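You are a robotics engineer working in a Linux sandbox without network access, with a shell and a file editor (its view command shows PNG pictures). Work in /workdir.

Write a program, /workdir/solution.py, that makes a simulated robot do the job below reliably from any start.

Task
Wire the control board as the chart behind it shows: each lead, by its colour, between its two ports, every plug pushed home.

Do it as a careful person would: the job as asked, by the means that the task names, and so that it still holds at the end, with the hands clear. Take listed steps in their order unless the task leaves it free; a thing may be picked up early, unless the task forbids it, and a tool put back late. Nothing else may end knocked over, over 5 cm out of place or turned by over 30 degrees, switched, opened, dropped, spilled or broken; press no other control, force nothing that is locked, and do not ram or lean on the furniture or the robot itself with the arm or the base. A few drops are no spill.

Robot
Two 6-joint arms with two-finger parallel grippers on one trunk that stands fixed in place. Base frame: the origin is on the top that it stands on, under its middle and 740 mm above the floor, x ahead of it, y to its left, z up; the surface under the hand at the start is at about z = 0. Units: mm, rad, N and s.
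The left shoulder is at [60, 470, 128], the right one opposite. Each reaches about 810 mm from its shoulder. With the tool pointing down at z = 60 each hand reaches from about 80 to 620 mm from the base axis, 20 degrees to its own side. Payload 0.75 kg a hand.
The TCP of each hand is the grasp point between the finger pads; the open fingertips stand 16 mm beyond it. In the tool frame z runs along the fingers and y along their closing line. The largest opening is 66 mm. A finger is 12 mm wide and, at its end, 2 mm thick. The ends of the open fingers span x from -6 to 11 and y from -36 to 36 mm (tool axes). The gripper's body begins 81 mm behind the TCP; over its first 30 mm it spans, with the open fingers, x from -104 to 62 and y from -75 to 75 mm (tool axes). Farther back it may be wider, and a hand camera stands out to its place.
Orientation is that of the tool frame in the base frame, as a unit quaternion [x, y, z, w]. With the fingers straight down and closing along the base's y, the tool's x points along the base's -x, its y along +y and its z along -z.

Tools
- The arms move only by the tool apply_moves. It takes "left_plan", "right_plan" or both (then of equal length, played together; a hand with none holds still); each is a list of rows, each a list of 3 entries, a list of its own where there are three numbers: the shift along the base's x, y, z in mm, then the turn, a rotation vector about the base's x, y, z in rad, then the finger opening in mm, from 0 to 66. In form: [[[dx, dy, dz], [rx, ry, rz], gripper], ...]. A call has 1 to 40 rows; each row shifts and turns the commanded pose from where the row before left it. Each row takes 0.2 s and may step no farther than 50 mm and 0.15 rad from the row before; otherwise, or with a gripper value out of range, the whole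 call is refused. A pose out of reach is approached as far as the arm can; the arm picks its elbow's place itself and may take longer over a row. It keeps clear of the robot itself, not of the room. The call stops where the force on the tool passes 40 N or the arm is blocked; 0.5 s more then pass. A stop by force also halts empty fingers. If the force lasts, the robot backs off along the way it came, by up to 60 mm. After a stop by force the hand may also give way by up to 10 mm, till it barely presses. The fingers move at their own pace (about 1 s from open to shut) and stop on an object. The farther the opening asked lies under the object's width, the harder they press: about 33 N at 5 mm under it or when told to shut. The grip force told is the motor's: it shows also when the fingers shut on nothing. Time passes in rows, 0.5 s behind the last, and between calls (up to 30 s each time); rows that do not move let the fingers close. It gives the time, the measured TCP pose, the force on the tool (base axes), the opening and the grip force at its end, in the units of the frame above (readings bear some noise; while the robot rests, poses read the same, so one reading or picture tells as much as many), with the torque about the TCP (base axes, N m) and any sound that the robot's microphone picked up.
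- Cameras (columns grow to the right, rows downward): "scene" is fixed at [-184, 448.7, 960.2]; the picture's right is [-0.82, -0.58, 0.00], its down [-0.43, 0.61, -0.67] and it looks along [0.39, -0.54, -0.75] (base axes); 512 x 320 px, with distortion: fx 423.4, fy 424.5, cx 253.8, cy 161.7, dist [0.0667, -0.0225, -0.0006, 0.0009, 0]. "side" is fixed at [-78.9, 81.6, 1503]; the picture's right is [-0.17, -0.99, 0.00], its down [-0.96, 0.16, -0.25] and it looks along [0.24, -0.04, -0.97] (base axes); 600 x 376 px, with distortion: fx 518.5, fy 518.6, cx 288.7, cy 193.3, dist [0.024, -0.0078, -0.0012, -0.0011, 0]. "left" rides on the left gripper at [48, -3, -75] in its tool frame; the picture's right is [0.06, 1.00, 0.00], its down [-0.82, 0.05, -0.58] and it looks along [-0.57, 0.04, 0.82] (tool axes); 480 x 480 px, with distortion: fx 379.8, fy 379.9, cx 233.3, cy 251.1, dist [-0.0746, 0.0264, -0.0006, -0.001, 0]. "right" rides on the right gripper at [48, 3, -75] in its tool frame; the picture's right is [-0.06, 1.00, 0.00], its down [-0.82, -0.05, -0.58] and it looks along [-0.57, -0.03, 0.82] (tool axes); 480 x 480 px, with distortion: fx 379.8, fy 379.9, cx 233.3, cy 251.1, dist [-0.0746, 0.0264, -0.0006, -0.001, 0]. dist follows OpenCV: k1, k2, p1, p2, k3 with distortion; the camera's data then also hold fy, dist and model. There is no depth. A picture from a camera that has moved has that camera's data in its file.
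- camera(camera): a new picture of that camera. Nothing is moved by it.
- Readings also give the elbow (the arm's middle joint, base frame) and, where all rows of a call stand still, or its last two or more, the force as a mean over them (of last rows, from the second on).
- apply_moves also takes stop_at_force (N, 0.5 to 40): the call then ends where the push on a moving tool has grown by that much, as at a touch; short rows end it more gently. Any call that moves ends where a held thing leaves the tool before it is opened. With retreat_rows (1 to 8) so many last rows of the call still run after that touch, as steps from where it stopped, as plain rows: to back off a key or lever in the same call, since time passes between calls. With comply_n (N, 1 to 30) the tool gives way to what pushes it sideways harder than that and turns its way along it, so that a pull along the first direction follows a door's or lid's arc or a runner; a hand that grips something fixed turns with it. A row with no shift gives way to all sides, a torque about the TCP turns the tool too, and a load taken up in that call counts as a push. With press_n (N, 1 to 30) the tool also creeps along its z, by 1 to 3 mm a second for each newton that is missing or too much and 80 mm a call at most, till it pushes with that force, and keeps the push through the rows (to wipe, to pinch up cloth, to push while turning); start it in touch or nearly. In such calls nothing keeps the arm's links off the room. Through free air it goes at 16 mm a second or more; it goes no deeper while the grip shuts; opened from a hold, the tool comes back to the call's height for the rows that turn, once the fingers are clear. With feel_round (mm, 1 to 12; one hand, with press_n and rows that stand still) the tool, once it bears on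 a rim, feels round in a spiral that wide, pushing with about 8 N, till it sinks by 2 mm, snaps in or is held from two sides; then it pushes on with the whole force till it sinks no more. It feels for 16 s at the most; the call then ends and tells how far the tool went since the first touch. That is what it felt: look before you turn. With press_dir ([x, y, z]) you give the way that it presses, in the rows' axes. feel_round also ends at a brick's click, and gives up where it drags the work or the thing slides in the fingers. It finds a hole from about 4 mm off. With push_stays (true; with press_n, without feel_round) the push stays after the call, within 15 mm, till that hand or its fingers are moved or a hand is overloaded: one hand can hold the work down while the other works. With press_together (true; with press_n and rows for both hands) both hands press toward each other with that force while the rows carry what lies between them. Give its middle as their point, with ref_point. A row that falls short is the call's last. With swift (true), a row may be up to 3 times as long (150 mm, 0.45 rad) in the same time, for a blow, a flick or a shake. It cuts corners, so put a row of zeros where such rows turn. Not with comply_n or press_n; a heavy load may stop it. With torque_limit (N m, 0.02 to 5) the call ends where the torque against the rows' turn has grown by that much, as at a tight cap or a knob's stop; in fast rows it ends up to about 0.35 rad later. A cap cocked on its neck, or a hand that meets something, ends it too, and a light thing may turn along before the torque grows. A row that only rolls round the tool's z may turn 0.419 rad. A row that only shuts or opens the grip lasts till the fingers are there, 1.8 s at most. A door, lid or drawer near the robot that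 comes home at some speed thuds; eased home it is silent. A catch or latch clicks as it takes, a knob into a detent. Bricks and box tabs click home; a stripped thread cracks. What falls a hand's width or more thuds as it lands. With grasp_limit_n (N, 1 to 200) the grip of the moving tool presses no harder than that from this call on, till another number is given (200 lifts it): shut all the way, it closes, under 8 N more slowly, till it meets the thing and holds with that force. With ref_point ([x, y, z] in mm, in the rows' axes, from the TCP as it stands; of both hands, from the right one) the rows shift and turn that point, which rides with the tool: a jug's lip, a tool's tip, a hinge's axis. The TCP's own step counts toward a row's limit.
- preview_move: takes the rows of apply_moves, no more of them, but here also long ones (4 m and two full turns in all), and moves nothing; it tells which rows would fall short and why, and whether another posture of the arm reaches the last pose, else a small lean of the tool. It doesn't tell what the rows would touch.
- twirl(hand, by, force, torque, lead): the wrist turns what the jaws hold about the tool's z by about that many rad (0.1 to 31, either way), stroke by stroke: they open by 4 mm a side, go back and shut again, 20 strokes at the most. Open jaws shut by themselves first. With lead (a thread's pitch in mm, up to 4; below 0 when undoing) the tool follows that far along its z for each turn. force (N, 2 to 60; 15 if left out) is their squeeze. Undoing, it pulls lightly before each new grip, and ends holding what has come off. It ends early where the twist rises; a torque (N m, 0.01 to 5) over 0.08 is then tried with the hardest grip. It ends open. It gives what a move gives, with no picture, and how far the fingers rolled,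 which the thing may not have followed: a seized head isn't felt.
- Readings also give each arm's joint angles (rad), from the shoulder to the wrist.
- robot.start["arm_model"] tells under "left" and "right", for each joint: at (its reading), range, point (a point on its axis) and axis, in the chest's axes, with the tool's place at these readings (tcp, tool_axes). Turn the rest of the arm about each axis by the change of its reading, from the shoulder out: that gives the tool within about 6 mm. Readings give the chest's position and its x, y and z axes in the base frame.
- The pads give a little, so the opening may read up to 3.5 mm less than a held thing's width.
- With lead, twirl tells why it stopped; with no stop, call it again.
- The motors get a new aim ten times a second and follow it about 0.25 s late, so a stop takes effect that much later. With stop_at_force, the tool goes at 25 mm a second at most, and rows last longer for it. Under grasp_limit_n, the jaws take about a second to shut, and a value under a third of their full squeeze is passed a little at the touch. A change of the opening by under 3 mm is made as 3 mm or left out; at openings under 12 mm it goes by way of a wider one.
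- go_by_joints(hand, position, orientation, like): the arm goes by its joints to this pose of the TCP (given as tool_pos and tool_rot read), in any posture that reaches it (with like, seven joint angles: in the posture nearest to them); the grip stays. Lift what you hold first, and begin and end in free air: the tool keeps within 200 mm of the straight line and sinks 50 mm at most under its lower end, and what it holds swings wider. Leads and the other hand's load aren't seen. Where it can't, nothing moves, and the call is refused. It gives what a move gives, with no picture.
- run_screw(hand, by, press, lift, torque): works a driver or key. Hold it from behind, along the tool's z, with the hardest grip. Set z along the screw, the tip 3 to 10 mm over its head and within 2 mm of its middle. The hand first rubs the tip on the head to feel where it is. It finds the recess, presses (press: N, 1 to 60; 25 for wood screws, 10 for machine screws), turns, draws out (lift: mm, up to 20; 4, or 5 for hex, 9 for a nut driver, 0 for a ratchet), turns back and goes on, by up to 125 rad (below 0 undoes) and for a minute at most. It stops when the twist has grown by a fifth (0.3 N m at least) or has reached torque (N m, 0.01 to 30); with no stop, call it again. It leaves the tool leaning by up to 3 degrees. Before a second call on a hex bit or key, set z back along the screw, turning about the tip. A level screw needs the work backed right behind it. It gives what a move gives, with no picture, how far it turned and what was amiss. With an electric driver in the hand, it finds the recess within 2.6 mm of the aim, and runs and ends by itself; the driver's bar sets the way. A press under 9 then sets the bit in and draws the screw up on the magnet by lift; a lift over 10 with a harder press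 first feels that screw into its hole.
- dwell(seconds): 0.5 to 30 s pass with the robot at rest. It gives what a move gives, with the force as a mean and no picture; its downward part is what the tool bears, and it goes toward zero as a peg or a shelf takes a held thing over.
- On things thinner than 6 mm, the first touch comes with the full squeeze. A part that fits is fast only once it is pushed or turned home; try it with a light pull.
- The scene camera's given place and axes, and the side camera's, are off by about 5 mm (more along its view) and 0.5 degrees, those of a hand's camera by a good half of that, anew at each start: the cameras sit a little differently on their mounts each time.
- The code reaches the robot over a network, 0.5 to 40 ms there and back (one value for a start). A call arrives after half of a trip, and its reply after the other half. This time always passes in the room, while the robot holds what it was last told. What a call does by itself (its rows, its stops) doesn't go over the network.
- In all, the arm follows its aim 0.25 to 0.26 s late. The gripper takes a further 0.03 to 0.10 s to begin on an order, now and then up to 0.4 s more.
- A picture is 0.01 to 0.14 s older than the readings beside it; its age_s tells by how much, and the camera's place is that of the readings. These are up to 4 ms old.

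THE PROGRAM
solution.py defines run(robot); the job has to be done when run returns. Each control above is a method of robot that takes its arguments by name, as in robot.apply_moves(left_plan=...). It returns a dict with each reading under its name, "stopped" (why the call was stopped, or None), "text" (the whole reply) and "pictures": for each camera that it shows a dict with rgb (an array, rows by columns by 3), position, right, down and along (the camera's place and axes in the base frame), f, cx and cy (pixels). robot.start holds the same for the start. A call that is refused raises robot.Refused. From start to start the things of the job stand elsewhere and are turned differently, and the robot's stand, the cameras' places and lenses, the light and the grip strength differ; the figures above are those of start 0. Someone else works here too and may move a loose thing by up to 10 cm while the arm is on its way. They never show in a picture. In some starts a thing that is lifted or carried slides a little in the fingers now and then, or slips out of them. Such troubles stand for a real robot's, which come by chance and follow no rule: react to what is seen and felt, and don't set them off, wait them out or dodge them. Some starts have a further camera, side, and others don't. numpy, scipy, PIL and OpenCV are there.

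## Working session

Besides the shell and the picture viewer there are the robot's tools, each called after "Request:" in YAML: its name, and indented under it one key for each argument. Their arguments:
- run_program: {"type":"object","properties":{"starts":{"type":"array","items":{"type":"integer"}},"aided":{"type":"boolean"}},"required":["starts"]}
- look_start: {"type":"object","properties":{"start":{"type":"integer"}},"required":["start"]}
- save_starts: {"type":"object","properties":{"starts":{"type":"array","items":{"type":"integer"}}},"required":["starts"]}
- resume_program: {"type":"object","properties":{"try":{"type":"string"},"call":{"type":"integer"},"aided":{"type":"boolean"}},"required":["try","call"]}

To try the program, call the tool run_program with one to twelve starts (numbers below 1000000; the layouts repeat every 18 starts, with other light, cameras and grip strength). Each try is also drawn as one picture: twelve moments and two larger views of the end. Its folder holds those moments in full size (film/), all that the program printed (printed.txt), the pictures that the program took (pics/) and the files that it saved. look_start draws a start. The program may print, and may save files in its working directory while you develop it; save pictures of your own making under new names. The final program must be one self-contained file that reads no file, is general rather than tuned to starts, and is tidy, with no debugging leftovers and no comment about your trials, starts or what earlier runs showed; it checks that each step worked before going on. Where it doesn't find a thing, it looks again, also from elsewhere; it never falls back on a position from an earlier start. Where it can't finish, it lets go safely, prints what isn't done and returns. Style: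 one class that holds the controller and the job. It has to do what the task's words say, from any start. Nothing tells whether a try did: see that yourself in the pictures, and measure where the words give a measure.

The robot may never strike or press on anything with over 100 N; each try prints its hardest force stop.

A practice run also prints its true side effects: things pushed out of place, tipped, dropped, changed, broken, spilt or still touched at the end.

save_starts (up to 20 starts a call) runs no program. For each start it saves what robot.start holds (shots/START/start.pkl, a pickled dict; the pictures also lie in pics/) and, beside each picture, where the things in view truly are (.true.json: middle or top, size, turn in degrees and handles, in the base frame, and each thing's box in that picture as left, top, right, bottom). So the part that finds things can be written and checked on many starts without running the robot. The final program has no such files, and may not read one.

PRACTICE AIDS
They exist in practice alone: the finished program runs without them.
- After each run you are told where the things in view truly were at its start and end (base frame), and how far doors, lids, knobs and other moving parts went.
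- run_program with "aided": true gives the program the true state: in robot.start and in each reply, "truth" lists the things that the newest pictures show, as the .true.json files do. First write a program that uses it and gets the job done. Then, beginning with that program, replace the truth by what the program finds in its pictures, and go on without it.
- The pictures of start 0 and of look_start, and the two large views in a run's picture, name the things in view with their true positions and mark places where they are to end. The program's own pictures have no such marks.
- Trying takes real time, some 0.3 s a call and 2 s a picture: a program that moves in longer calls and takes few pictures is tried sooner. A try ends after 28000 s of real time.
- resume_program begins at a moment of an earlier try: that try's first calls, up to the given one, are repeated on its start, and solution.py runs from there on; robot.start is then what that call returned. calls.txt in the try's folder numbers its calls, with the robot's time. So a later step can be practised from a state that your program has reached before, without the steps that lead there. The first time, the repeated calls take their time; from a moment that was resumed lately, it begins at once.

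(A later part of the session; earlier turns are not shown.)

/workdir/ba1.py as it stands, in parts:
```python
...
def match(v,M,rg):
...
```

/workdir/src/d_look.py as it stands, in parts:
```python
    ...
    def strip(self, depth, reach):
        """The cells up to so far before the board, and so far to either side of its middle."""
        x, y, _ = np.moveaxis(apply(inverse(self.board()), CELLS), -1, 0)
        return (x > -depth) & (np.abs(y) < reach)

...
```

Request:
run_program:
  starts: [0,2,3,9,13,16]
  aided: true

```text
start 0: the program ran to its end; ended at 1098 s after 715 calls; force stops 1, the hardest at 49 N; side effects: none; picture: runs/014_start0/film.png
truly, at the start (base frame, mm): red lead middle [329.0, -38.0, 3.0]; red plug middle [325.0, 93.0, 6.0], turned 2.0 degrees; red plug middle [333.0, -168.0, 6.0], turned -178.0 degrees; blue lead middle [178.0, -41.0, 3.0]; blue plug middle [159.0, 90.0, 7.0], turned 8.0 degrees; blue plug middle [197.0, -172.0, 7.0], turned -172.0 degrees; white lead middle [378.0, -72.0, 3.0]; white plug middle [366.0, 58.0, 6.0], turned 5.0 degrees; white plug middle [389.0, -202.0, 6.0], turned -175.0 degrees; orange lead middle [346.0, -389.0, 3.0]; orange plug middle [346.0, -259.0, 6.0], turned 0.0 degrees; orange plug middle [345.0, -520.0, 6.0], turned 180.0 degrees; yellow lead middle [248.0, -290.0, 3.0]; yellow plug middle [250.0, -158.0, 7.0], turned -1.0 degrees; yellow plug middle [246.0, -423.0, 7.0], turned 179.0 degrees; green lead middle [305.0, -408.0, 3.0]
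truly, at the end (base frame, mm): red lead middle [334.0, 55.0, 16.0]; red plug middle [406.0, 92.0, 24.0], turned -90.0 degrees; red plug middle [406.0, 33.0, 24.0], turned -89.0 degrees; blue lead middle [338.0, -75.0, 17.0]; blue plug middle [407.0, -9.0, 24.0], turned -90.0 degrees; blue plug middle [407.0, -127.0, 24.0], turned -91.0 degrees; white lead middle [337.0, -127.0, 15.0]; white plug middle [406.0, -68.0, 24.0], turned -90.0 degrees; white plug middle [406.0, -169.0, 24.0], turned -90.0 degrees; orange lead middle [341.0, -264.0, 22.0]; orange plug middle [405.0, -210.0, 23.0], turned -92.0 degrees; orange plug middle [405.0, -312.0, 25.0], turned -91.0 degrees; yellow lead middle [338.0, -320.0, 19.0]; yellow plug middle [408.0, -253.0, 24.0], turned -90.0 degrees; yellow plug middle [408.0, -371.0, 24.0], turned -90.0 degrees; green lead middle [334.0, -451.0, 18.0]
All leads are wired.

start 2: the program ran to its end; ended at 1197 s after 844 calls; force stops 0; side effects: none; picture: runs/014_start2/film.png
truly, at the start (base frame, mm): red lead middle [302.0, 133.0, 3.0]; red plug middle [303.0, 264.0, 6.0], turned -1.0 degrees; red plug middle [301.0, 3.0, 6.0], turned 179.0 degrees; blue lead middle [183.0, 108.0, 3.0]; blue plug middle [181.0, 241.0, 7.0], turned 1.0 degrees; blue plug middle [186.0, -24.0, 7.0], turned -179.0 degrees; white lead middle [350.0, 191.0, 3.0]; white plug middle [343.0, 321.0, 6.0], turned 3.0 degrees; white plug middle [357.0, 60.0, 6.0], turned -177.0 degrees; orange lead middle [358.0, -277.0, 3.0]; orange plug middle [347.0, -146.0, 6.0], turned 5.0 degrees; orange plug middle [368.0, -407.0, 6.0], turned -175.0 degrees; yellow lead middle [180.0, -196.0, 3.0]; yellow plug middle [131.0, -73.0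, 7.0], turned 22.0 degrees; yellow plug middle [229.0, -319.0, 7.0], turned -158.0 degrees; green lead middle [305.0, -264.0, 3.0]
truly, at the end (base frame, mm): red lead middle [330.0, 147.0, 12.0]; red plug middle [404.0, 239.0, 24.0], turned -82.0 degrees; red plug middle [284.0, 24.0, 7.0], turned 151.0 degrees; blue lead middle [338.0, 74.0, 17.0]; blue plug middle [407.0, 141.0, 24.0], turned -90.0 degrees; blue plug middle [407.0, 23.0, 24.0], turned -89.0 degrees; white lead middle [335.0, 36.0, 13.0]; white plug middle [405.0, 82.0, 24.0], turned -90.0 degrees; white plug middle [405.0, -19.0, 24.0], turned -91.0 degrees; orange lead middle [337.0, -118.0, 14.0]; orange plug middle [405.0, -61.0, 23.0], turned -90.0 degrees; orange plug middle [406.0, -162.0, 24.0], turned -92.0 degrees; yellow lead middle [337.0, -168.0, 22.0]; yellow plug middle [408.0, -103.0, 24.0], turned -90.0 degrees; yellow plug middle [408.0, -221.0, 24.0], turned -90.0 degrees; green lead middle [332.0, -300.0, 17.0]
Not done: not wired: red

start 3: the program ran to its end; ended at 1277 s after 829 calls; force stops 1, the hardest at 40 N; side effects: none; picture: runs/014_start3/film.png
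truly, at the start (base frame, mm): red lead middle [330.0, 20.0, 3.0]; red plug middle [380.0, 141.0, 6.0], turned -22.0 degrees; red plug middle [281.0, -101.0, 6.0], turned 158.0 degrees; blue lead middle [161.0, -51.0, 3.0]; blue plug middle [138.0, 79.0, 7.0], turned 10.0 degrees; blue plug middle [185.0, -182.0, 7.0], turned -170.0 degrees; white lead middle [363.0, 85.0, 4.0]; white plug middle [354.0, 216.0, 6.0], turned 7.0 degrees; white plug middle [384.0, -43.0, 6.0], turned -173.0 degrees; orange lead middle [361.0, -261.0, 3.0]; orange plug middle [362.0, -130.0, 6.0], turned 0.0 degrees; orange plug middle [360.0, -391.0, 6.0], turned 180.0 degrees; yellow lead middle [322.0, -302.0, 3.0]; yellow plug middle [321.0, -170.0, 7.0], turned 0.0 degrees; yellow plug middle [323.0, -435.0, 7.0], turned -180.0 degrees; green lead middle [373.0, -390.0, 3.0]
truly, at the end (base frame, mm): red lead middle [335.0, 97.0, 13.0]; red plug middle [406.0, 141.0, 24.0], turned -88.0 degrees; red plug middle [405.0, 82.0, 23.0], turned -88.0 degrees; blue lead middle [338.0, -26.0, 17.0]; blue plug middle [408.0, 41.0, 24.0], turned -90.0 degrees; blue plug middle [408.0, -77.0, 24.0], turned -90.0 degrees; white lead middle [336.0, -77.0, 19.0]; white plug middle [405.0, -18.0, 24.0], turned -90.0 degrees; white plug middle [405.0, -119.0, 24.0], turned -90.0 degrees; orange lead middle [314.0, -202.0, 18.0]; orange plug middle [406.0, -161.0, 24.0], turned 89.0 degrees; orange plug middle [328.0, -307.0, 7.0], turned 41.0 degrees; yellow lead middle [339.0, -269.0, 12.0]; yellow plug middle [407.0, -203.0, 24.0], turned -90.0 degrees; yellow plug middle [407.0, -321.0, 24.0], turned -90.0 degrees; green lead middle [332.0, -399.0, 16.0]
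Not done: not wired: orange

start 9: the program ran to its end; ended at 1554 s after 853 calls; force stops 0; side effects: none; picture: runs/014_start9/film.png
truly, at the start (base frame, mm): red lead middle [250.0, 166.0, 3.0]; red plug middle [239.0, 296.0, 6.0], turned 5.0 degrees; red plug middle [261.0, 36.0, 6.0], turned -175.0 degrees; blue lead middle [153.0, 130.0, 3.0]; blue plug middle [161.0, 262.0, 7.0], turned -3.0 degrees; blue plug middle [145.0, -2.0, 7.0], turned 177.0 degrees; white lead middle [335.0, 182.0, 3.0]; white plug middle [334.0, 312.0, 6.0], turned 1.0 degrees; white plug middle [337.0, 51.0, 6.0], turned -179.0 degrees; orange lead middle [294.0, -190.0, 3.0]; orange plug middle [305.0, -61.0, 6.0], turned -2.0 degrees; orange plug middle [286.0, -319.0, 6.0], turned -179.0 degrees; yellow lead middle [185.0, -165.0, 3.0]; yellow plug middle [185.0, -32.0, 7.0], turned 0.0 degrees; yellow plug middle [185.0, -297.0, 7.0], turned -180.0 degrees; green lead middle [297.0, -217.0, 5.0]
truly, at the end (base frame, mm): red lead middle [284.0, 250.0, 17.0]; red plug middle [356.0, 292.0, 24.0], turned -90.0 degrees; red plug middle [356.0, 233.0, 24.0], turned -89.0 degrees; blue lead middle [288.0, 124.0, 17.0]; blue plug middle [357.0, 191.0, 24.0], turned -90.0 degrees; blue plug middle [357.0, 73.0, 24.0], turned -89.0 degrees; white lead middle [327.0, 185.0, 3.0]; white plug middle [304.0, 307.0, 6.0], turned 25.0 degrees; white plug middle [313.0, 55.0, 6.0], turned 171.0 degrees; orange lead middle [243.0, -55.0, 8.0]; orange plug middle [356.0, -11.0, 24.0], turned -91.0 degrees; orange plug middle [179.0, -159.0, 6.0], turned 158.0 degrees; yellow lead middle [288.0, -119.0, 17.0]; yellow plug middle [357.0, -53.0, 24.0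], turned -91.0 degrees; yellow plug middle [357.0, -171.0, 24.0], turned -90.0 degrees; green lead middle [283.0, -251.0, 17.0]
Not done: not wired: white, orange

start 13: the program ran to its end; ended at 1008 s after 683 calls; force stops 0; side effects: none; picture: runs/014_start13/film.png
truly, at the start (base frame, mm): red lead middle [281.0, 115.0, 3.0]; red plug middle [278.0, 246.0, 6.0], turned 1.0 degrees; red plug middle [285.0, -15.0, 6.0], turned -179.0 degrees; blue lead middle [169.0, 101.0, 3.0]; blue plug middle [187.0, 232.0, 7.0], turned -8.0 degrees; blue plug middle [151.0, -31.0, 7.0], turned 172.0 degrees; white lead middle [334.0, 118.0, 3.0]; white plug middle [340.0, 249.0, 6.0], turned -3.0 degrees; white plug middle [328.0, -12.0, 6.0], turned 177.0 degrees; orange lead middle [391.0, -177.0, 3.0]; orange plug middle [386.0, -46.0, 6.0], turned 2.0 degrees; orange plug middle [394.0, -307.0, 6.0], turned -178.0 degrees; yellow lead middle [198.0, -236.0, 3.0]; yellow plug middle [155.0, -110.0, 7.0], turned 19.0 degrees; yellow plug middle [241.0, -361.0, 7.0], turned -161.0 degrees; green lead middle [324.0, -234.0, 3.0]
truly, at the end (base frame, mm): red lead middle [334.0, 200.0, 15.0]; red plug middle [406.0, 242.0, 24.0], turned -89.0 degrees; red plug middle [406.0, 183.0, 24.0], turned -89.0 degrees; blue lead middle [338.0, 74.0, 16.0]; blue plug middle [407.0, 141.0, 24.0], turned -90.0 degrees; blue plug middle [407.0, 23.0, 24.0], turned -88.0 degrees; white lead middle [336.0, 23.0, 18.0]; white plug middle [406.0, 82.0, 24.0], turned -90.0 degrees; white plug middle [406.0, -19.0, 24.0], turned -90.0 degrees; orange lead middle [336.0, -118.0, 13.0]; orange plug middle [406.0, -60.0, 24.0], turned -91.0 degrees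; orange plug middle [406.0, -161.0, 23.0], turned -92.0 degrees; yellow lead middle [338.0, -169.0, 17.0]; yellow plug middle [407.0, -103.0, 24.0], turned -91.0 degrees; yellow plug middle [408.0, -221.0, 24.0], turned -90.0 degrees; green lead middle [332.0, -300.0, 17.0]
All leads are wired.

start 16: the program ran to its end; ended at 1665 s after 997 calls; force stops 0; side effects: none; picture: runs/014_start16/film.png
truly, at the start (base frame, mm): red lead middle [341.0, 24.0, 3.0]; red plug middle [320.0, 152.0, 6.0], turned 9.0 degrees; red plug middle [362.0, -105.0, 6.0], turned -171.0 degrees; blue lead middle [211.0, 31.0, 3.0]; blue plug middle [231.0, 162.0, 7.0], turned -9.0 degrees; blue plug middle [190.0, -100.0, 7.0], turned 171.0 degrees; white lead middle [382.0, -76.0, 3.0]; white plug middle [375.0, 54.0, 6.0], turned 3.0 degrees; white plug middle [388.0, -206.0, 6.0], turned -177.0 degrees; orange lead middle [327.0, -214.0, 3.0]; orange plug middle [329.0, -83.0, 6.0], turned 0.0 degrees; orange plug middle [321.0, -344.0, 6.0], turned 176.0 degrees; yellow lead middle [241.0, -338.0, 3.0]; yellow plug middle [242.0, -206.0, 7.0], turned 0.0 degrees; yellow plug middle [241.0, -471.0, 7.0], turned 180.0 degrees; green lead middle [308.0, -345.0, 3.0]
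truly, at the end (base frame, mm): red lead middle [342.0, 87.0, 17.0]; red plug middle [406.0, 142.0, 24.0], turned -89.0 degrees; red plug middle [406.0, 82.0, 24.0], turned -88.0 degrees; blue lead middle [338.0, -5.0, 24.0]; blue plug middle [407.0, 41.0, 24.0], turned -90.0 degrees; blue plug middle [407.0, -77.0, 24.0], turned -91.0 degrees; white lead middle [340.0, -78.0, 20.0]; white plug middle [405.0, -119.0, 23.0], turned -90.0 degrees; white plug middle [405.0, -18.0, 24.0], turned -90.0 degrees; orange lead middle [338.0, -211.0, 20.0]; orange plug middle [405.0, -160.0, 24.0], turned -93.0 degrees; orange plug middle [406.0, -262.0, 24.0], turned -91.0 degrees; yellow lead middle [338.0, -269.0, 17.0]; yellow plug middle [407.0, -203.0, 24.0], turned -91.0 degrees; yellow plug middle [407.0, -321.0, 24.0], turned -90.0 degrees; green lead middle [333.0, -401.0, 17.0]
Not done: not wired: orange
```

```bash
cd /workdir && cat > sm.sh <<'E'
#!/bin/bash
# summary of a try's log
grep -E "LEAD|WIRE|SHIFT|NO WAY|not |no cable|END|CRASH|blocked|gripped|pinched|plugged|!!" runs/$1/out.txt | sed -e 's/array(//g' -e 's/  */ /g' | cut -c1-${2:-110}
E
chmod +x sm.sh; ./sm.sh 014_start0 | grep -v "snap$" | head -150
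```

```text
[64] LEAD white [[-54.3, 268. , 89.6]), [-30.2, -28.3, -90.4])] t 118.8
[64] WIRE 110 right 3 [-54.3 268. -54. -68.5]
[74] gripped 14.9 [-1.6 0. -0.5 0. -0. 0. ]
[93] plugged 3 0.95 [ 0.2 -0.2 0.1 0.1 0.8 -0.1]
[95] LEAD white [[-12.7, -78.9, -48.4])] t 159.8
[95] SHIFT 97 right (5.0, 5.0) [ -48.3 -39.5 -155.7 6.6 -149.7 -45.8]
[103] pinched 2.3
[115] LEAD orange [[-72.3, -56.2, 83.6]), [ -77.7, -346. , -96.4])] t 197.1
[115] WIRE 50 right 6 [ -72.3 -56.2 -74.1 -276.2]
[125] gripped 11.2 [-0.2 0. -0.5 0. -0.3 -0. ]
[145] plugged 6 1.0 [ 0.8 -0.1 -0.1 0.1 1.8 -0.9]
[149] LEAD white [[-164.3, -51.4, -90.4])] t 242.9
[149] WIRE 34 right 5 [-164.3 -51.4 0. 122. ]
[159] gripped 14.9 [-0.4 -0. 4.9 -0. -3.2 -0. ]
[178] plugged 5 0.83 [ 0.4 -0.1 0. -0. 0.7 -0.2]
[180] LEAD orange [[-106.3, -241.3, -90.3])] t 280.8
[180] SHIFT 111 right (5.0, 5.0) [ -96.1 -75.3 -95.9 -31.8 -221.5 -143.9]
[188] pinched 1.3
[197] LEAD orange [[-108.8, -237.2, -90.3])] t 307.9
[197] SHIFT 100 right (5.0, 5.0) [-110.8 -101.7 -125.4 -44.2 -221.5 -143.9]
[202] blocked [3.9 0. 3. ] [3.7, -2.4, 10.6]
[209] LEAD orange [[-108.7, -236.2, -90.3])] t 330.4
[209] SHIFT 118 right (5.0, 5.0) [ -85.3 -60.2 -80.6 -27.3 -221.5 -143.9]
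[217] pinched 1.7
[225] LEAD green [[-115.7, -362.1, -96.3]), [-135.6, -73.1, 95.7])] t 355.6
[225] WIRE 120 right 11 [-115.7 -362.1 -138.5 -106.7]
[233] gripped 14.9 [-0.9 0. -0.1 -0. -0.1 -0. ]
[253] plugged 11 0.97 [ 0.8 -0.1 -0.1 0.1 1.2 0.1]
[259] LEAD orange [[-101.9, -192.2, -72.1])] t 402.8
[259] SHIFT 105 right (5.0, 5.0) [-107.3 -56.9 -110.9 -37.4 -221.5 -143.9]
[265] pinched 0.0
[270] LEAD green [[-125.4, -80.3, 83.9])] t 421.4
[270] SHIFT 87 right (5.0, 5.0) [-114.6 -218.7 -125.4 -258.8 -221.5 -159.1]
[277] pinched 2.6
[287] LEAD orange [[-123. , -213.3, -90.1])] t 455.0
[287] WIRE 27 right 8 [-123. -213.3 0. -21. ]
[297] gripped 11.2 [-0.1 0. 0.1 -0. 0.1 -0. ]
[316] plugged 8 0.55 [ 0.9 -0.1 0. 0. -0.1 0.1]
[318] plugged 8 0.56 [ 0.5 0.1 0. -0. 0.3 0.1]
[324] LEAD green [[-175.3, -134.4, 95.9])] t 502.4
[324] SHIFT 64 right (5.0, 5.0) [-154.7 -206.6 -185.9 -240.6 -247.8 -194.9]
[330] pinched 2.6
[331] !! row 10 (right hand): FORCE at 49 N ; 
[339] LEAD yellow [[-182.4, -248.3, -96.1]), [-178.4, 38.7, 89.9])] t 532.0
[339] WIRE 61 right 9 [-182.4 -248.3 -200. -323.3 -199.5 -64.6]
[347] gripped 14.9 [-0.6 0. 0.4 0. -0.1 -0. ]
[365] plugged 9 1.0 [ 0.6 0.3 0. 0.2 0.8 -0.1]
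[369] LEAD green [[-155.5, -107.5, 131.9])] t 572.0
[369] SHIFT 65 right (5.0, 5.0) [ -88.9 -189.9 -146.5 -230.3 -187.9 -131.6]
[375] pinched 2.3
[381] LEAD yellow [[-219.4, -42.6, 113.9])] t 595.9
[381] WIRE 32 right 7 [-219.4 -42.6 -0. -181. ]
[391] gripped 14.9 [ 0.2 -0. 0.9 -0. -0.4 -0. ]
[411] plugged 7 1.0 [ 0.5 -0.4 -0. 0.5 1.3 -0.3]
[417] LEAD green [[-123.1, -120.3, 59.9])] t 642.1
[417] SHIFT 44 right (5.0, 5.0) [-147.1 -167.4 -176.3 -183.2 -187.9 -131.6]
[423] pinched 2.6
[432] LEAD blue [[-220.1, 0.2, -84.1]), [-261.7, 294.2, 95.9])] t 672.3
[432] WIRE 66 right 4 [-220.1 0.2 -240. 225.2]
[441] gripped 14.9 [-0.1 0. 0.7 0. 0.1 -0. ]
[459] plugged 4 1.0 [ 0.4 0.2 0. 0.4 0.8 -0.9]
[462] LEAD blue [[-241. , 200.6, 131.9])] t 713.2
[462] WIRE 46 right 2 [-241. 200.6 0. 63. ]
[473] gripped 14.9 [ 0.2 -0. 0.9 -0. -0.4 -0. ]
[505] plugged 2 1.0 [ 0.3 -0.4 -0. 0.4 0.8 -0.6]
[511] LEAD red [[-95.2, 296.4, 89.9]), [-114.8, 2.6, -102.1])] t 781.5
[511] WIRE 188 left 0 [ -95.2 296.4 -113.2 39.8]
[522] gripped 11.2 [ 1.3 0. -1.3 0. -0.2 -0. ]
[554] plugged 0 0.61 [ 2. -0.2 0. -0. 1.1 0.7]
[594] LEAD red [[-104.7, 61.2, -72.1])] t 916.3
[594] SHIFT 69 left (5.0, 5.0) [-126.4 166.7 -146.5 230.3 -187.9 131.6]
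[603] pinched 2.6
[613] LEAD red [[-211.2, 130.8, -120.1])] t 961.6
[613] WIRE 46 left 1 [-211.2 130.8 0. 282. ]
[623] gripped 11.6 [-0.3 -0. -1. -0. 0.2 0. ]
[643] plugged 1 0.92 [ 0.4 -0.1 -0. -0. 1.3 1.4]
[648] LEAD green [[-180.8, -121.5, 89.9])] t 1003.8
[648] WIRE 28 right 10 [-180.8 -121.5 -0. -282. ]
[658] gripped 14.9 [-0.3 0. 0.3 -0. 0.1 0. ]
[677] plugged 10 0.92 [ 0.5 -0.2 -0.1 -0.4 0.9 -0.4]
[680] plugged 0 0.57 [ 1.6 -0.3 0. -0. 0.9 -0.4]
[682] plugged 1 0.86 [ 0.3 0.2 -0. -0. 1.5 1.3]
[684] plugged 2 1.0 [ 0.1 -0.3 0.1 1. 1. -0. ]
[687] plugged 3 0.92 [ 0.3 0. 0.2 0.1 0.3 -0.1]
[689] plugged 4 1.0 [ 0.3 -0. 0.1 0.3 0.9 -0.7]
[691] plugged 5 0.81 [ 0.2 -0.2 0.1 -0.1 0.9 0.1]
[693] plugged 6 1.0 [ 0.3 -0. -0.1 -0.1 1.2 -2.4]
[695] plugged 7 1.0 [ 0.5 -0.5 -0. 0.4 1.2 -0.2]
[697] plugged 8 0.5 [ 1. -0.2 0. 0. 0.3 -0. ]
[699] plugged 8 0.57 [ 0.5 0.1 -0. -0. 0.8 0.2]
[701] plugged 9 1.0 [ 0.5 0.3 0.1 0.3 0.7 -0. ]
[703] plugged 10 0.95 [ 0.5 -0.3 -0. -0.2 0.4 -0.2]
[705] plugged 11 0.97 [ 0.6 -0.3 -0. 0.6 -0.2 0.6]
[708] END t 1075.4 snaps 12 [0, 1, 2, 3, 4, 5, 6, 7, 8, 9, 10, 11]
```

View /workdir/runs/014_start0/film.png

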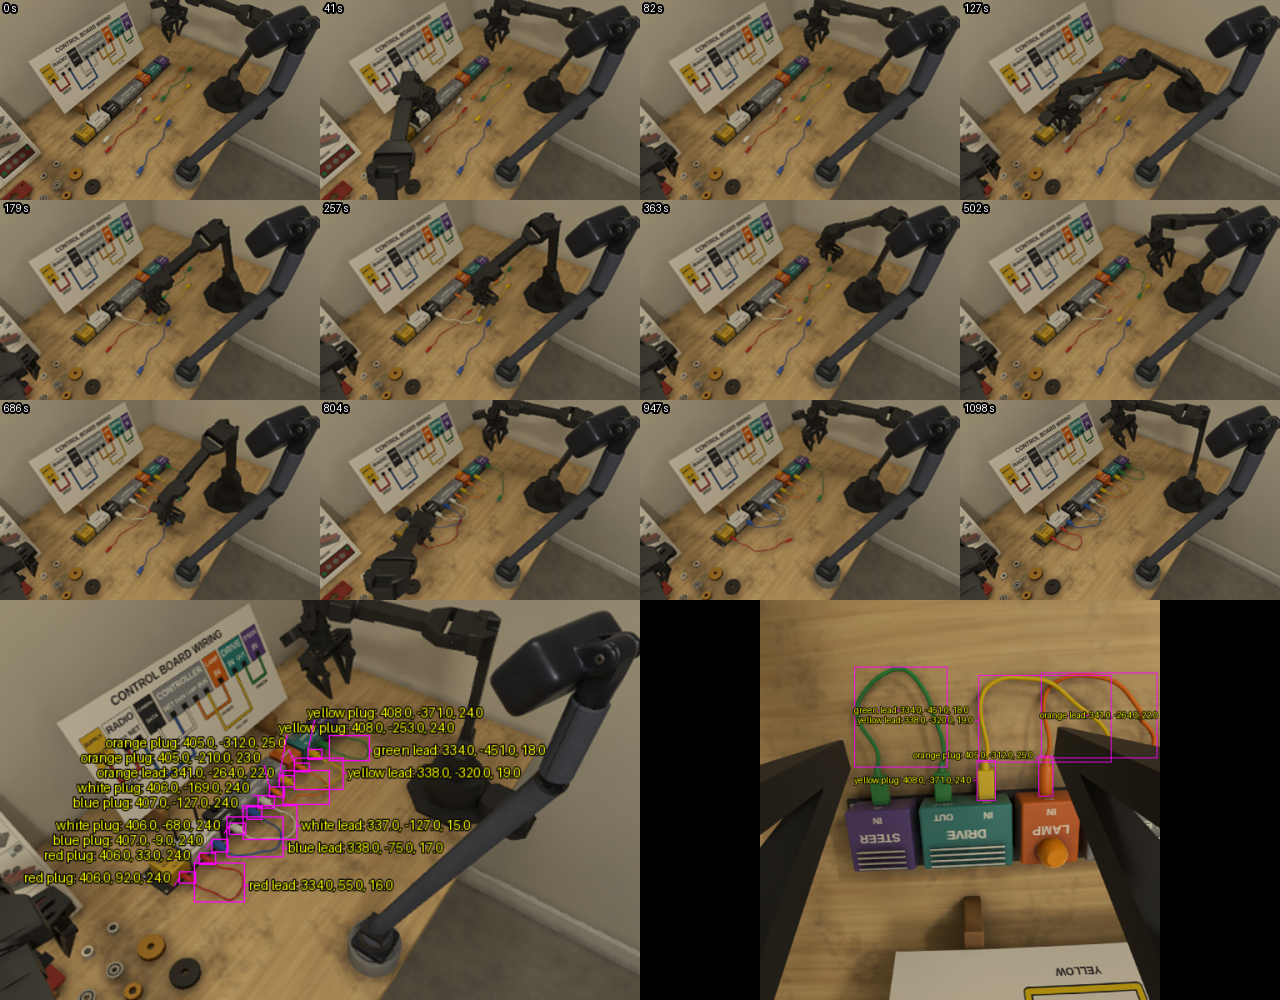

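```bash
cd /workdir && cat > sm.sh <<'E'
#!/bin/bash
# summary of a try's log: one line per step
python3 - "$@" <<'P'
import sys,re
line=''
for l in open(f'runs/{sys.argv[1]}/out.txt'):
    l=re.sub(r'\s+',' ',l.replace('array(','')).strip(); m=re.match(r'\[(\d+)\] (.*)',l)
    if not m: print(l[:150]); continue
    i,t=m.groups()
    t=re.sub(r'-?\d+\.\d*',lambda x:str(round(float(x.group()))) if t.startswith(('LEAD','WIRE','SHIFT')) else x.group(),t)
    if t.startswith('LEAD'): print(line); line=f'[{i}] '+re.sub(r'[\[\],)]','',t[5:]).replace('  ',' '); n=0
    elif t.startswith(('WIRE','SHIFT')): line+=' | '+t.split('[')[0].strip()
    elif t.startswith('push 0'): line+=' P'
    elif t.startswith('plugged'): a=t.replace('[ ','[').split(); line+=f' p{a[1]}:{a[2]}:{a[3][1:]}'
    elif t.startswith(('gripped','pinched')): line+=' g'+t.split()[1]
    elif t.startswith(('not ','no cable','NO WAY','blocked','END','CRASH','!!','*')): line+=' <'+t[:60]+'>'
print(line)
P
E
for s in 2 3; do ./sm.sh 014_start$s; done
```

```text
[61] orange -71 -92 90 -50 -381 -90 t 117 | WIRE 57 right 6 g11.2 P P <!! heard: snap> p6:1.0:0.2
[106] orange -107 -241 -90 t 173 | SHIFT 59 right (5, 5) g2.7
[132] white -78 378 90 -63 82 -90 t 225 | WIRE 62 left 5 g14.8 P P P P P P P P
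[238] orange -191 -182 -108 t 348 | WIRE 35 right 8 g11.2 P <!! heard: snap> p8:0.53:1. p8:0.58:0.6
[272] green -111 -369 -90 -85 -82 66 t 391 | WIRE 132 right 11 g14.8 P <!! heard: snap> p11:0.97:0.7
[304] green -108 -112 42 t 434 | SHIFT 45 right (5, 5) g3.1
[322] green -200 -121 108 t 467 | WIRE 33 right 10 g15.0 P <!! heard: snap> p10:0.92:0.5
[357] red -119 24 -90 -116 316 84 t 520 | WIRE 52 left 0 g11.2 P <!! heard: snap> p0:0.47:2.2 p0:0.52:1.7 p0:0.5:1.6
[407] white -102 366 102 -61 77 -84 t 596 | WIRE 132 left 3 g15.0 P <!! heard: snap> p3:1.0:0.1
[441] white -46 14 -36 t 645 | WIRE 39 right 5 g14.8 P <!! heard: snap> p5:0.82:0.3
[474] red -143 56 -120 -3 278 0 t 695 | WIRE 136 left 0 <not takeable False>
[481] blue -240 294 90 -234 -1 -90 t 712 | WIRE 67 left 2 g15.0 P <!! heard: snap> p2:1.0:0.2
[514] blue -229 25 -132 t 756 | WIRE 45 left 4 g14.8 P P P P P <!! heard: snap> p4:1.0:-0.1
[593] yellow -188 -293 -72 -291 -26 108 t 842 | WIRE 64 right 9 g14.8 P P P <!! heard: snap> p9:1.0:0.6
[645] yellow -266 -86 144 t 896 | WIRE 40 right 7 g14.8 P <!! heard: snap> p7:1.0:0.6
[679] red -144 54 -120 -3 282 0 t 943 | SHIFT 26 left (5, 5) g0.2
[694] red -143 55 -120 -3 279 0 t 963 | SHIFT 33 left (5, 5) g0.9
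[709] red -145 56 -120 -3 280 0 t 985 | SHIFT 39 left (5, 5) g1.2
[722] red -145 56 -120 -3 279 0 t 1005 | SHIFT 45 left (5, 5) g1.7
[736] red -141 52 -120 -4 281 6 t 1029 | WIRE 136 left 0 <not takeable False>
[745] red -141 51 -120 -4 278 6 t 1048 | SHIFT 26 left (5, 5) g0.2 p2:1.0:0.2 p3:1.0:0.2 p4:1.0:-0. p5:0.98:0.1 p6:1.0:0.3 p7:1.0:0.5 p8:0.54:1. p8:0.56:0.6 p9:1.0:0.5 p10:0.95:0.4 p11:0.95:0.7 p2:1.0:0. p3:1.0:0.1 p4:1.0:0.1 p5:0.97:-0. p6:1.0:0.3 p7:1.0:0.5 p8:0.49:1.5 p8:0.6:0.6 p9:1.0:0.5 p10:0.93:0.5 p11:1.0:0.6 p2:0.97:0.1 p3:1.0:0.2 p4:1.0:0.1 p5:0.98:-0. p6:1.0:0.4 p7:1.0:0.5 p8:0.53:1.2 p8:0.58:0.7 p9:1.0:0.6 p10:0.98:0.4 p11:1.0:0.6 <END t 1171.3 snaps 11 [2, 3, 4, 5, 6, 7, 8, 9, 10, 11]>

[72] white -67 375 97 -32 82 -83 t 138 | WIRE 134 left 3 <not there>
[79] green -64 -393 -101 -32 -106 79 t 158 | WIRE 115 right 11 g14.9 P <!! heard: snap> p11:0.98:0.2
[109] green -28 -92 49 t 198 | SHIFT 52 right (5, 5) g3.1
[124] orange -68 -270 -47 -70 -36 37 t 228 | SHIFT 30 right (5, 5) g1.9
[142] green -137 -90 85 t 262 | WIRE 29 right 10 g14.9 P <!! heard: snap> p10:0.95:0.7
[201] white -67 374 97 -31 79 -83 t 349 | WIRE 66 left 3 <not there>
[210] blue -232 -58 -83 -283 232 97 t 377 | WIRE 79 right 4 g14.9 P P <!! heard: snap> p4:1.0:0.3
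[252] blue -265 156 145 t 426 | WIRE 48 right 2 g14.9 P P <!! heard: snap> <!! row 4 (right hand): FORCE at 40 N ;> p2:0.55:-0.3
[310] white -67 376 97 -32 81 -83 t 518 | SHIFT 79 left (16, 12) g14.9
[325] red -34 298 67 -146 26 -113 t 549 | WIRE 135 left 0 g11.2 P P <!! heard: snap> p0:0.58:1.2
[368] red -174 80 -113 t 604 | WIRE 44 left 1 g11.5 P <!! heard: snap> p1:0.86:0.1
[403] yellow -97 -304 -95 -98 -19 85 t 650 | WIRE 135 right 7 g14.9 P <!! heard: snap> p7:1.0:0.3
[432] yellow -101 -233 -53 t 686 | SHIFT 45 right (5, 5) g1.9
[448] yellow -201 -212 -107 t 715 | WIRE 27 right 9 g14.9 P <!! heard: snap> p9:1.0:0.3
[487] orange -204 59 115 -78 -198 -59 t 766 | WIRE 106 right 6 g11.5 P <!! heard: snap> p6:0.96:0.6
[518] orange -75 -181 -47 t 806 | SHIFT 74 right (5, 5) g1.2
[533] orange -77 -179 -47 t 830 | SHIFT 80 right (5, 5) g1.6
[547] orange -84 -177 -47 t 854 | SHIFT 67 right (5, 5) g0.3
[560] orange -83 -177 -47 t 876 | SHIFT 76 right (5, 5) g0.6
[575] orange -85 -175 -47 t 899 | SHIFT 83 right (5, 5) g0.6
[590] orange -84 -175 -47 t 920 | SHIFT 92 right (5, 5) g0.9
[605] orange -83 -176 -47 t 941 <NO WAY>
[609] orange -83 -176 -47 t 947 | SHIFT 67 right (5, 5) g0.3
[636] white -118 20 -95 -155 314 109 t 997 | WIRE 75 right 5 g14.9 P <!! heard: snap> p5:0.78:0.1
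[666] white -88 200 55 t 1040 | SHIFT 74 right (5, 5) g2.8
[684] white -222 168 133 t 1081 | WIRE 45 right 3 g14.9 P P <!! heard: snap> p3:0.95:0.3 p0:0.61:0.4 p1:0.8:-0. p2:1.0:-1.8 P p2:1.0:0.5 p3:0.98:0.3 p4:1.0:0.2 p5:0.8:0.1 p6:0.96:0.5 p7:1.0:0.3 p9:1.0:0.3 p10:1.0:0.5 p11:0.98:-0.1 p0:0.73:-0.3 p1:0.78:0. p2:1.0:0.3 p3:1.0:0.3 p4:1.0:0.4 p5:0.77:0.1 p6:0.98:0.5 p7:1.0:0.2 p9:1.0:0.3 p10:0.98:0.5 p11:0.97:-0.1 p0:0.68:0.3 p1:0.75:0.4 p2:0.98:0.4 p3:0.98:0.3 p4:1.0:0.2 p5:0.78:0.1 p6:0.96:0.6 p7:1.0:0.2 p9:1.0:0.4 p10:1.0:0.4 p11:0.93:-0.1 <END t 1253.8 snaps 11 [0, 1, 2, 3, 4, 5, 6, 7, 9, 10, 11]>
```

```bash
cd /workdir && for s in 9 13 16; do ./sm.sh 014_start$s; done
```

```text
 <!! right OOR: row 33 (row 33: the arm would meet the robot's>
[73] white -32 25 -90 -36 320 90 t 174 | SHIFT 24 left (5, 5) g2.7
[90] green -18 -359 -72 -122 -91 102 t 207 | WIRE 52 right 10 g15.0
[109] red -108 11 -90 -131 301 90 t 239 | WIRE 47 left 0 g11.6 P <!! heard: snap> p0:0.82:0.9
[138] red -143 74 -96 t 278 | WIRE 34 left 1 g11.6 P <!! heard: snap> p1:0.98:1.
[186] white -29 6 -78 -70 300 102 t 355 | SHIFT 23 left (5, 5) g2.7
[202] green -18 -360 -72 -122 -89 108 t 385 | SHIFT 35 right (5, 5) g2.0
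[217] orange -85 -344 -96 -64 -56 84 t 414 | WIRE 91 right 6 g11.6 P <!! heard: snap> p6:1.0:0.6
[247] orange -115 -237 -96 t 457 | SHIFT 86 right (5, 5) g2.7
[263] orange -218 -174 -126 t 486 | SHIFT 77 right (13, 13) g11.2
[275] yellow -184 -324 -90 -183 -33 84 t 512 | WIRE 93 right 9 g15.0 P P P p9:1.0:-4.7 P <!! heard: snap> p9:1.0:0.
[350] orange -183 -193 -108 t 600 | SHIFT 33 right (13, 13) g11.6
[364] yellow -205 -15 114 t 632 | WIRE 41 right 7 <not takeable False>
[371] yellow -207 -16 114 t 653 | SHIFT 54 right (5, 5) g2.0
[386] orange -182 -188 -108 t 686 | SHIFT 106 right (5, 5) g2.4
[403] yellow -268 -90 144 t 728 | SHIFT 57 right (5, 5) g2.4
[420] orange -206 -186 -126 t 766 | SHIFT 89 right (13, 13) g11.6
[433] yellow -278 -120 162 t 792 | WIRE 42 right 7 g15.0 P P <!! heard: snap> p7:1.0:0.3
[478] orange -203 -172 -120 t 853 | SHIFT 33 right (13, 13) g11.2
[496] blue -225 -26 -96 -206 268 84 t 888 | WIRE 60 left 2 g15.0 P <!! heard: snap> p2:1.0:0.2
[527] blue -225 21 -126 t 925 | WIRE 40 left 4 g15.0 P <!! heard: snap> p4:1.0:0.3
[561] green -148 -364 -102 -89 -76 72 t 971 | WIRE 179 right 11 g15.0 P <!! heard: snap> p11:0.15:0.5 p11:0.98:0.8
[594] green -90 -79 72 t 1012 | SHIFT 79 right (5, 5) g3.1
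[610] green -166 -136 78 t 1041 | SHIFT 61 right (5, 5) g2.4
[624] green -276 -214 150 t 1070 | WIRE 33 right 10 g15.0 P <!! heard: snap> p10:0.98:0.5
[658] orange -218 -180 -132 t 1119 | SHIFT 40 left (5, 5) <no cable 6.516466>
[679] white -74 317 114 -62 22 -102 t 1174 | WIRE 186 left 5 <not takeable False>
[688] orange -216 -180 -132 t 1200 | SHIFT 63 left (5, 5) g2.4
[713] white -74 317 114 -56 63 84 t 1255 <NO WAY>
[728] white -74 317 114 -58 29 -102 t 1297 <NO WAY>
[742] white -73 316 114 -59 29 -102 t 1334 <NO WAY>
[759] white -74 317 114 -58 29 -102 t 1389 <NO WAY>
[774] white -74 318 114 -58 33 -102 t 1427 <NO WAY> p0:0.84:1. p1:0.89:0.9 p2:1.0:0.2 p4:0.98:0.2 p6:1.0:0.6 p7:1.0:0.3 p9:1.0:0.1 p10:0.97:0.4 p11:1.0:0.7 p0:0.89:1. p1:0.98:0.7 p2:1.0:0.2 p4:1.0:0.4 p6:1.0:0.6 p7:1.0:0.4 p9:1.0:0.2 p10:0.97:0.4 p11:0.98:0.5 p0:0.84:0.8 p1:0.88:0.7 p2:1.0:0.3 p4:1.0:0.2 p6:1.0:0.6 p7:0.0:0. p7:1.0:0.4 p9:1.0:0.2 p10:0.97:0.5 p11:1.0:0.7 <END t 1531.2 snaps 9 [0, 1, 2, 4, 6, 7, 9, 10, 11]>

[61] orange -24 -280 -90 -35 8 90 t 119 | SHIFT 26 right (5, 5) g2.8
[87] white -94 12 -96 -77 304 84 t 175 | WIRE 60 right 5 <not takeable True>
[91] green -68 -340 -84 -122 -51 96 t 188 | WIRE 49 right 11 g15.0 P <!! heard: snap> p11:1.0:0.7
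[122] green -137 -82 84 t 229 | WIRE 34 right 10 g15.0
[142] green -136 -87 84 t 258 | SHIFT 46 right (5, 5) g2.5
[158] red -142 301 90 -134 6 -90 t 291 | WIRE 53 left 0 g11.3 P <!! heard: snap> p0:0.79:0.8
[187] red -163 81 -102 t 331 | WIRE 38 left 1 g11.5 P <!! heard: snap> p1:0.94:0.6
[223] orange -58 -15 96 -27 -279 -78 t 390 | WIRE 67 right 6 g11.5 P <!! heard: snap> p6:1.0:0.4
[255] green -206 -127 114 t 434 | WIRE 33 right 10 g15.0
[273] orange -103 -231 -84 t 461 | WIRE 33 right 8 g11.5 P P P P <!! heard: snap> p8:0.55:0.8 p8:0.57:0.3
[342] green -205 -127 114 t 534 | SHIFT 53 right (5, 5) g2.5
[368] white -95 13 -96 -78 274 -90 t 589 <NO WAY>
[374] yellow -173 -335 -72 -265 -62 102 t 601 | WIRE 65 right 9 g15.0 P <!! heard: snap> p9:1.0:0.4
[404] yellow -260 -76 132 t 638 | WIRE 40 right 7 g15.0 P P <!! heard: snap> p7:1.0:0.3
[448] green -159 -106 90 t 691 | WIRE 33 right 10 g15.0 P <!! heard: snap> p10:0.97:0.5
[483] blue -271 -4 -102 -228 285 78 t 736 | WIRE 67 left 2 g15.0 P P <!! heard: snap> p2:1.0:0.2
[524] blue -254 55 -144 t 782 | WIRE 45 left 4 g15.0 P <!! heard: snap> p4:1.0:0.1
[570] white -93 8 -96 -78 310 84 t 853 | WIRE 165 right 5 g15.0 P <!! heard: snap> p5:0.82:0.3
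[603] white -126 210 66 t 899 | WIRE 38 left 3 g15.0 P P <!! heard: snap> p3:1.0:0.2 p0:0.81:0.7 p1:0.89:0.6 p2:1.0:0. p3:1.0:0.2 p4:1.0:-0.2 p5:0.81:0.5 p6:1.0:0.4 p7:1.0:0.2 p8:0.52:0.6 p8:0.6:0.3 p9:1.0:0.4 p10:0.98:0.5 p11:0.97:0.5 <END t 979.9 snaps 12 [0, 1, 2, 3, 4, 5, 6, 7, 8, 9, 10, 11]>

[66] white -32 -82 -90 -44 213 90 t 124 | WIRE 79 left 3 <not there>
[75] red -55 18 -84 -100 307 96 t 159 | WIRE 84 left 0 g11.3 P p0:0.0:-6.8 p0:0.0:-6.8 p0:0.0:-6.9
[118] orange -101 -218 -96 -90 69 84 t 220 | SHIFT 25 right (5, 5) g2.2
[130] green -105 -350 -90 -121 -62 90 t 246 | WIRE 101 right 11 g15.0 P <!! heard: snap> p11:0.98:1.
[162] green -203 -119 108 t 288 | WIRE 29 right 10 g15.0 P <!! heard: snap> p10:0.98:0.5
[194] yellow -179 -346 -96 -177 -56 90 t 331 | WIRE 59 right 9 g15.0 P <!! heard: snap> p9:1.0:0.6
[224] yellow -193 -11 108 t 370 | WIRE 34 right 7 g15.0 P <!! heard: snap> p7:0.98:-0.4
[273] white -45 209 90 -158 556 -84 t 445 | WIRE 103 right 5 g15.0 P <!! heard: snap> p5:0.8:-0.
[315] white -109 624 102 t 510 <NO WAY>
[327] white -167 721 168 t 536 <NO WAY>
[339] white -22 -147 -30 t 561 | SHIFT 115 right (5, 5) g2.0
[356] red -30 322 42 -78 70 -66 t 595 | WIRE 54 left 0 g11.3 P p0:0.0:-6.8 p0:0.0:-10.1 p0:0.0:-6.8
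[396] blue -186 317 78 -236 26 -108 t 646 | WIRE 117 left 2 g15.0 P <!! heard: snap> p2:1.0:0.1
[430] blue -235 31 -132 t 692 | SHIFT 83 left (16, 13) g15.0
[458] white -157 559 -84 t 750 <NO WAY>
[463] blue -255 90 -138 t 765 | SHIFT 77 left (16, 13) g15.0
[483] blue -230 50 -120 t 806 | SHIFT 82 left (16, 13) g15.0
[511] white -272 -18 -156 t 864 | WIRE 45 right 3 g15.0 P <!! heard: snap> p3:0.93:0.2
[547] blue -258 83 -138 t 922 | SHIFT 30 left (16, 13) g15.0
[562] red -17 307 36 -103 70 -78 t 953 | SHIFT 24 left (5, 5) g2.6
[583] blue -199 26 -108 t 998 | SHIFT 78 left (16, 13) g15.0
[598] red -71 329 60 -104 54 -78 t 1028 | WIRE 185 left 0 g11.3 P <!! heard: snap> p0:0.73:1.
[630] red -118 70 -84 t 1068 | SHIFT 55 left (5, 5) g2.0
[645] red -238 156 -138 t 1100 | WIRE 42 left 1 g11.4 P <!! heard: snap> p1:0.88:0.4
[681] blue -252 213 0 t 1160 | SHIFT 110 left (16, 13) <no cable 0.0>
[692] orange -134 47 96  -90 -234 -90 t 1188 | SHIFT 24 right (5, 5) g2.6
[709] blue -245 281 156 t 1228 | SHIFT 38 left (16, 13) g15.0
[731] blue -182 60 -102 t 1283 | WIRE 39 right 4 g15.0 P <!! heard: snap> p4:1.0:0.3
[769] orange -166 22 114  -85 -255 -78 t 1334 | WIRE 116 right 6 g11.4 P <!! heard: snap> p6:1.0:0.3
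[799] orange -129 -220 -84 t 1373 | SHIFT 45 right (5, 5) g2.0
[815] orange -211 -169 -114 t 1401 | WIRE 30 right 8 g11.3 P <!! heard: snap> p8:0.44:1.4 p8:0.53:0.8 p8:0.52:0.8
[849] orange -2 -127 -6 t 1442 | SHIFT 100 right (5, 5) g2.0
[865] orange -2 -122 -6 t 1474 | SHIFT 94 right (5, 5) g0.3
[877] orange -3 -126 -6 t 1493 | SHIFT 103 right (5, 5) g0.0
[889] orange -3 -126 -6 t 1510 <NO WAY>
[891] orange -2 -125 -6 t 1513 | SHIFT 94 right (5, 5) g0.5
[904] orange -3 -126 -6 t 1533 | SHIFT 103 right (5, 5) g0.0 p0:0.69:0.5 p1:0.92:0.5 p2:1.0:0.2 p3:1.0:0.2 p4:1.0:0.3 p5:0.78:-0.1 p6:1.0:0.4 p7:1.0:-0.4 p9:1.0:0.5 p10:0.98:0.4 p11:0.97:0.6 p0:0.73:-0.1 p1:0.88:0.4 p2:1.0:0.1 p3:1.0:0.2 p4:1.0:0.4 p5:0.8:-0.1 p6:1.0:0.4 p7:1.0:-0.4 p9:1.0:0.4 p10:1.0:0.5 p11:0.97:0.7 p0:0.76:0.4 p1:0.89:0.4 p2:1.0:-0. p3:1.0:0.3 p4:1.0:0.1 p5:0.8:-0.1 p6:1.0:0.4 p7:1.0:-0.4 p9:1.0:0.6 p10:0.97:0.4 p11:0.97:0.5 <END t 1646.5 snaps 12 [0, 1, 2, 3, 4, 5, 6, 7, 9, 10, 11]>
```

```bash
cd /workdir && cat lib2.py lib.py t_plugged.py | cut -c1-260; ls runs/014_start0 | head -20; du -sh runs/014_start0; df -h . | tail -1
```

```text
import pickle,cv2,numpy as np,sys
from lib import tile,zoom
np.set_printoptions(suppress=True,linewidth=220,precision=2)
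G={'say':lambda *a:None,'note':lambda **k:None,'dump':lambda w:None}
exec(''.join(open('/workdir/src/'+f).read() for f in ('a_geom.py','b_plug.py','c_ctrl.py','d_look.py','e_hand.py','f_plan.py','g_job.py')),G); globals().update(G)
def degs(z): return np.r_[z[:3], np.degrees(z[3:])]
def load(run):
    L=pickle.load(open(f'/workdir/runs/{run}/log.pkl','rb')); return L
def dec(p): return dict(p,rgb=cv2.imdecode(p['rgb'],1))
def viewat(L,i):
    name,kw,r=L[i]; h=kw['camera']; v=dec(r['pictures'][h]); v['hand']=h
    j=i
    while h+'_gripper_width' not in L[j][2]: j-=1
    v['rd']=L[j][2]; v['opening']=v['rd'][h+'_gripper_width']; v['truth']=r.get('truth')
    g=cv2.GaussianBlur(v['rgb'].astype(np.float32),(0,0),.7); v['root']=np.sqrt(g); v['log']=np.log(g+12); v['tone']=(np.log(g+4)-find_wood(v['rgb'])).astype(np.float32)
    return v
def mount0(st,h): return inverse(pose(Rotation.from_quat(st[h+'_tool_rot']).as_matrix(),st[h+'_tool_pos']))@camera_pose(st['pictures'][h])
def overlay(v,T,col,s=4,found=None,half=90):
    o=outline(v,T,LEADS[col][0],2.0); c=np.clip(o[:,3:5].mean(0).astype(int),half,480-half); x0,y0=c-half
    im=zoom(v['rgb'],s,(x0,y0,x0+2*half,y0+2*half))
    for p in o[:,3:5]: cv2.circle(im,tuple(np.int32((p-[x0,y0]+.5)*s)),1,(0,255,255),-1)
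    if found is not None:
        for p in found[:,3:5]: cv2.circle(im,tuple(np.int32((p-[x0,y0]+.5)*s)),2,(255,0,255),1)
    return im
def mapimg(m,x0=-340,x1=60,y0=-470,y1=430):
    B=flat(*m['state'][:4]); xs=np.arange(x1,x0,-1.); ys=np.arange(y1,y0,-1.)
    P=apply(B,np.stack([*np.meshgrid(xs,ys,indexing='ij'),np.zeros((len(xs),len(ys)))],-1))
    px=np.stack([P[...,1]-MAP_Y[0],P[...,0]-MAP_X[0]],-1)
    im=np.clip(np.exp(m['tone'].astype(np.float32))*np.array(WOOD),0,255); im[~np.isfinite(m['slant'])]=0
    return sample(im,px).astype(np.uint8)
def noted(L,i):
    v=viewat(L,i); n=L[i][2].get('note',{}); v.update(n); v['free']=free_of_fingers(v,n['mount'],v['opening']); return v
def show(run,idx,out='v/a.png',cols=4,s=2,half=110,rois=True):
    L=load(run); ims=[]
    for i in idx:
        v=noted(L,i)
        if 'plug' in v and rois: im=overlay(v,v['plug'],v['col'],s,find_outline(v,v['plug'],v['col'],2),half)
        else: im=cv2.resize(v['rgb'],(2*half*s,)*2,interpolation=cv2.INTER_AREA)
        cv2.putText(im,f"{i} {v.get('stage','')}",(3,14),0,.5,(255,255,0)); ims.append(im)
    tile(ims,cols,out)
import pickle,cv2,numpy as np,glob,json
from scipy.spatial.transform import Rotation as Rot
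def pics(run):
    out=[]
    for e in pickle.load(open(f'runs/{run}/log.pkl','rb')):
        if e[0]=='pic':
            p=dict(e[2]['pictures'][e[1]]); p['hand']=e[1]; p['rd']=e[3]; p['truth']=e[2].get('truth'); out.append(p)
    return out
def start(run): return pickle.load(open(f'runs/{run}/log.pkl','rb'))[0][1]
def camRT(p):
    R=np.array([p['right'],p['down'],p['along']],float).T
    u,_,v=np.linalg.svd(R)
    return u@v,np.array(p['position'],float)
def proj(p,X,R=None,t=None):
    if R is None: R,t=camRT(p)
    Y=(np.asarray(X,float)-t)@R
    x=Y[...,0]/Y[...,2]; y=Y[...,1]/Y[...,2]; k1,k2,p1,p2,k3=p['dist']; r2=x*x+y*y
    s=1+k1*r2+k2*r2*r2
    return np.stack([p['f']*(x*s+2*p1*x*y+p2*(r2+2*x*x))+p['cx'],p['fy']*(y*s+p1*(r2+2*y*y)+2*p2*x*y)+p['cy']],-1)
def rays(p,uv,R=None):
    if R is None: R=camRT(p)[0]
    K=np.array([[p['f'],0,p['cx']],[0,p['fy'],p['cy']],[0,0,1]])
    n=cv2.undistortPoints(np.asarray(uv,float).reshape(-1,1,2),K,np.array(p['dist'],float)).reshape(-1,2)
    return np.c_[n,np.ones(len(n))]@R.T
def onplane(p,uv,ax,val,R=None,t=None):
    if R is None: R,t=camRT(p)
    d=rays(p,uv,R); return t+d*((val-t[ax])/d[:,ax])[:,None]
def tile(ims,cols,out,gamma=1):
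    h=max(i.shape[0] for i in ims);w=max(i.shape[1] for i in ims)
    rows=(len(ims)+cols-1)//cols
    M=np.zeros((rows*h,cols*w,3),np.uint8)
    for k,i in enumerate(ims): M[k//cols*h:k//cols*h+i.shape[0],k%cols*w:k%cols*w+i.shape[1]]=i
    if gamma!=1: M=(255*(M/255.)**gamma).astype(np.uint8)
    cv2.imwrite(out,M[:,:,::-1])
def zoom(im,s,crop=None,grid=0):
    x0=y0=0
    if crop: x0,y0=crop[:2]; im=im[crop[1]:crop[3],crop[0]:crop[2]]
    im=cv2.resize(im,None,fx=s,fy=s,interpolation=cv2.INTER_CUBIC)
    if grid:
        for x in range(0,640,grid):
            X=int((x-x0+.5)*s); cv2.line(im,(X,0),(X,6),(255,255,0)); cv2.putText(im,str(x),(X+2,16),0,.35,(255,255,0))
            Y=int((x-y0+.5)*s); cv2.line(im,(0,Y),(6,Y),(255,255,0)); cv2.putText(im,str(x),(8,Y+4),0,.35,(255,255,0))
    return im
def scatter(series,w=300,h=260,title=''):
    im=np.full((h,w,3),255,np.uint8); X=np.concatenate([s[0] for s in series]); Y=np.concatenate([s[1] for s in series])
    x0,x1,y0,y1=X.min(),X.max()+1e-9,Y.min(),Y.max()+1e-9
    f=lambda x,y:(int(35+(x-x0)/(x1-x0)*(w-45)),int(h-20-(y-y0)/(y1-y0)*(h-35)))
    for v in np.linspace(y0,y1,5): cv2.line(im,f(x0,v),f(x1,v),(225,)*3); cv2.putText(im,'%.3g'%v,(0,f(x0,v)[1]),0,.33,(0,0,0))
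    for v in np.linspace(x0,x1,4): cv2.putText(im,'%.3g'%v,(f(v,y0)[0]-14,h-5),0,.33,(0,0,0))
    for x,y,c in series:
        for a,b in zip(x,y): cv2.circle(im,f(a,b),2,c,-1)
    cv2.putText(im,title,(60,10),0,.4,(0,0,0)); return im
COL=[(220,0,0),(0,0,220),(0,160,0),(200,150,0),(180,0,180),(0,170,170),(90,90,90),(0,0,0)]
from lib2 import *
import glob
def see(v,col,sock):
    exp=inverse(v['eye'])@sock
    guess,sc=search_plug(v,exp,col,grid([0],[0],[0]),grid(np.arange(-11,2.1,.7),[-1,0,1],[-1,0,1]))
    T,share=fit_plug(v,exp,col,spread(6,0.5,0.3,1,1.5,1.5),guess)
    return T,degs(offset(inverse(exp)@T)),share,sc
ims=[]
for run in sorted(glob.glob('runs/012*')+glob.glob('runs/009*')):
    L=load(run[5:])
    for i,e in enumerate(L):
        n=e[2].get('note',{})
        if n.get('stage')=='end':
            v=noted(L,i); v['eye']=n['eye2']; sock=n['board']@pose(shift=(0,PORTS[n['port']][0],PORT_Z))
            T,z,share,sc=see(v,n['col'],sock); sn=any(x[2].get('heard')=='snap' for x in L[i-9:i])
            print(run[5:],n['col'],n['port'],sn,z,round(share,2),round(sc,2))
            if '012' in run:
                im=overlay(v,T,n['col'],2,None,75); cv2.putText(im,f"{run[9:]} {sn} {z[0]:.1f}",(3,14),0,.5,(255,255,0)); ims.append(im)
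tile(ims,6,'v/a.png')
calls.txt
film
film.png
log.pkl
maps.pkl.gz
out.txt
pics
printed.txt
solution.py
145M	runs/014_start0
/dev/vda        252G  4.2G   77G   6% /
```

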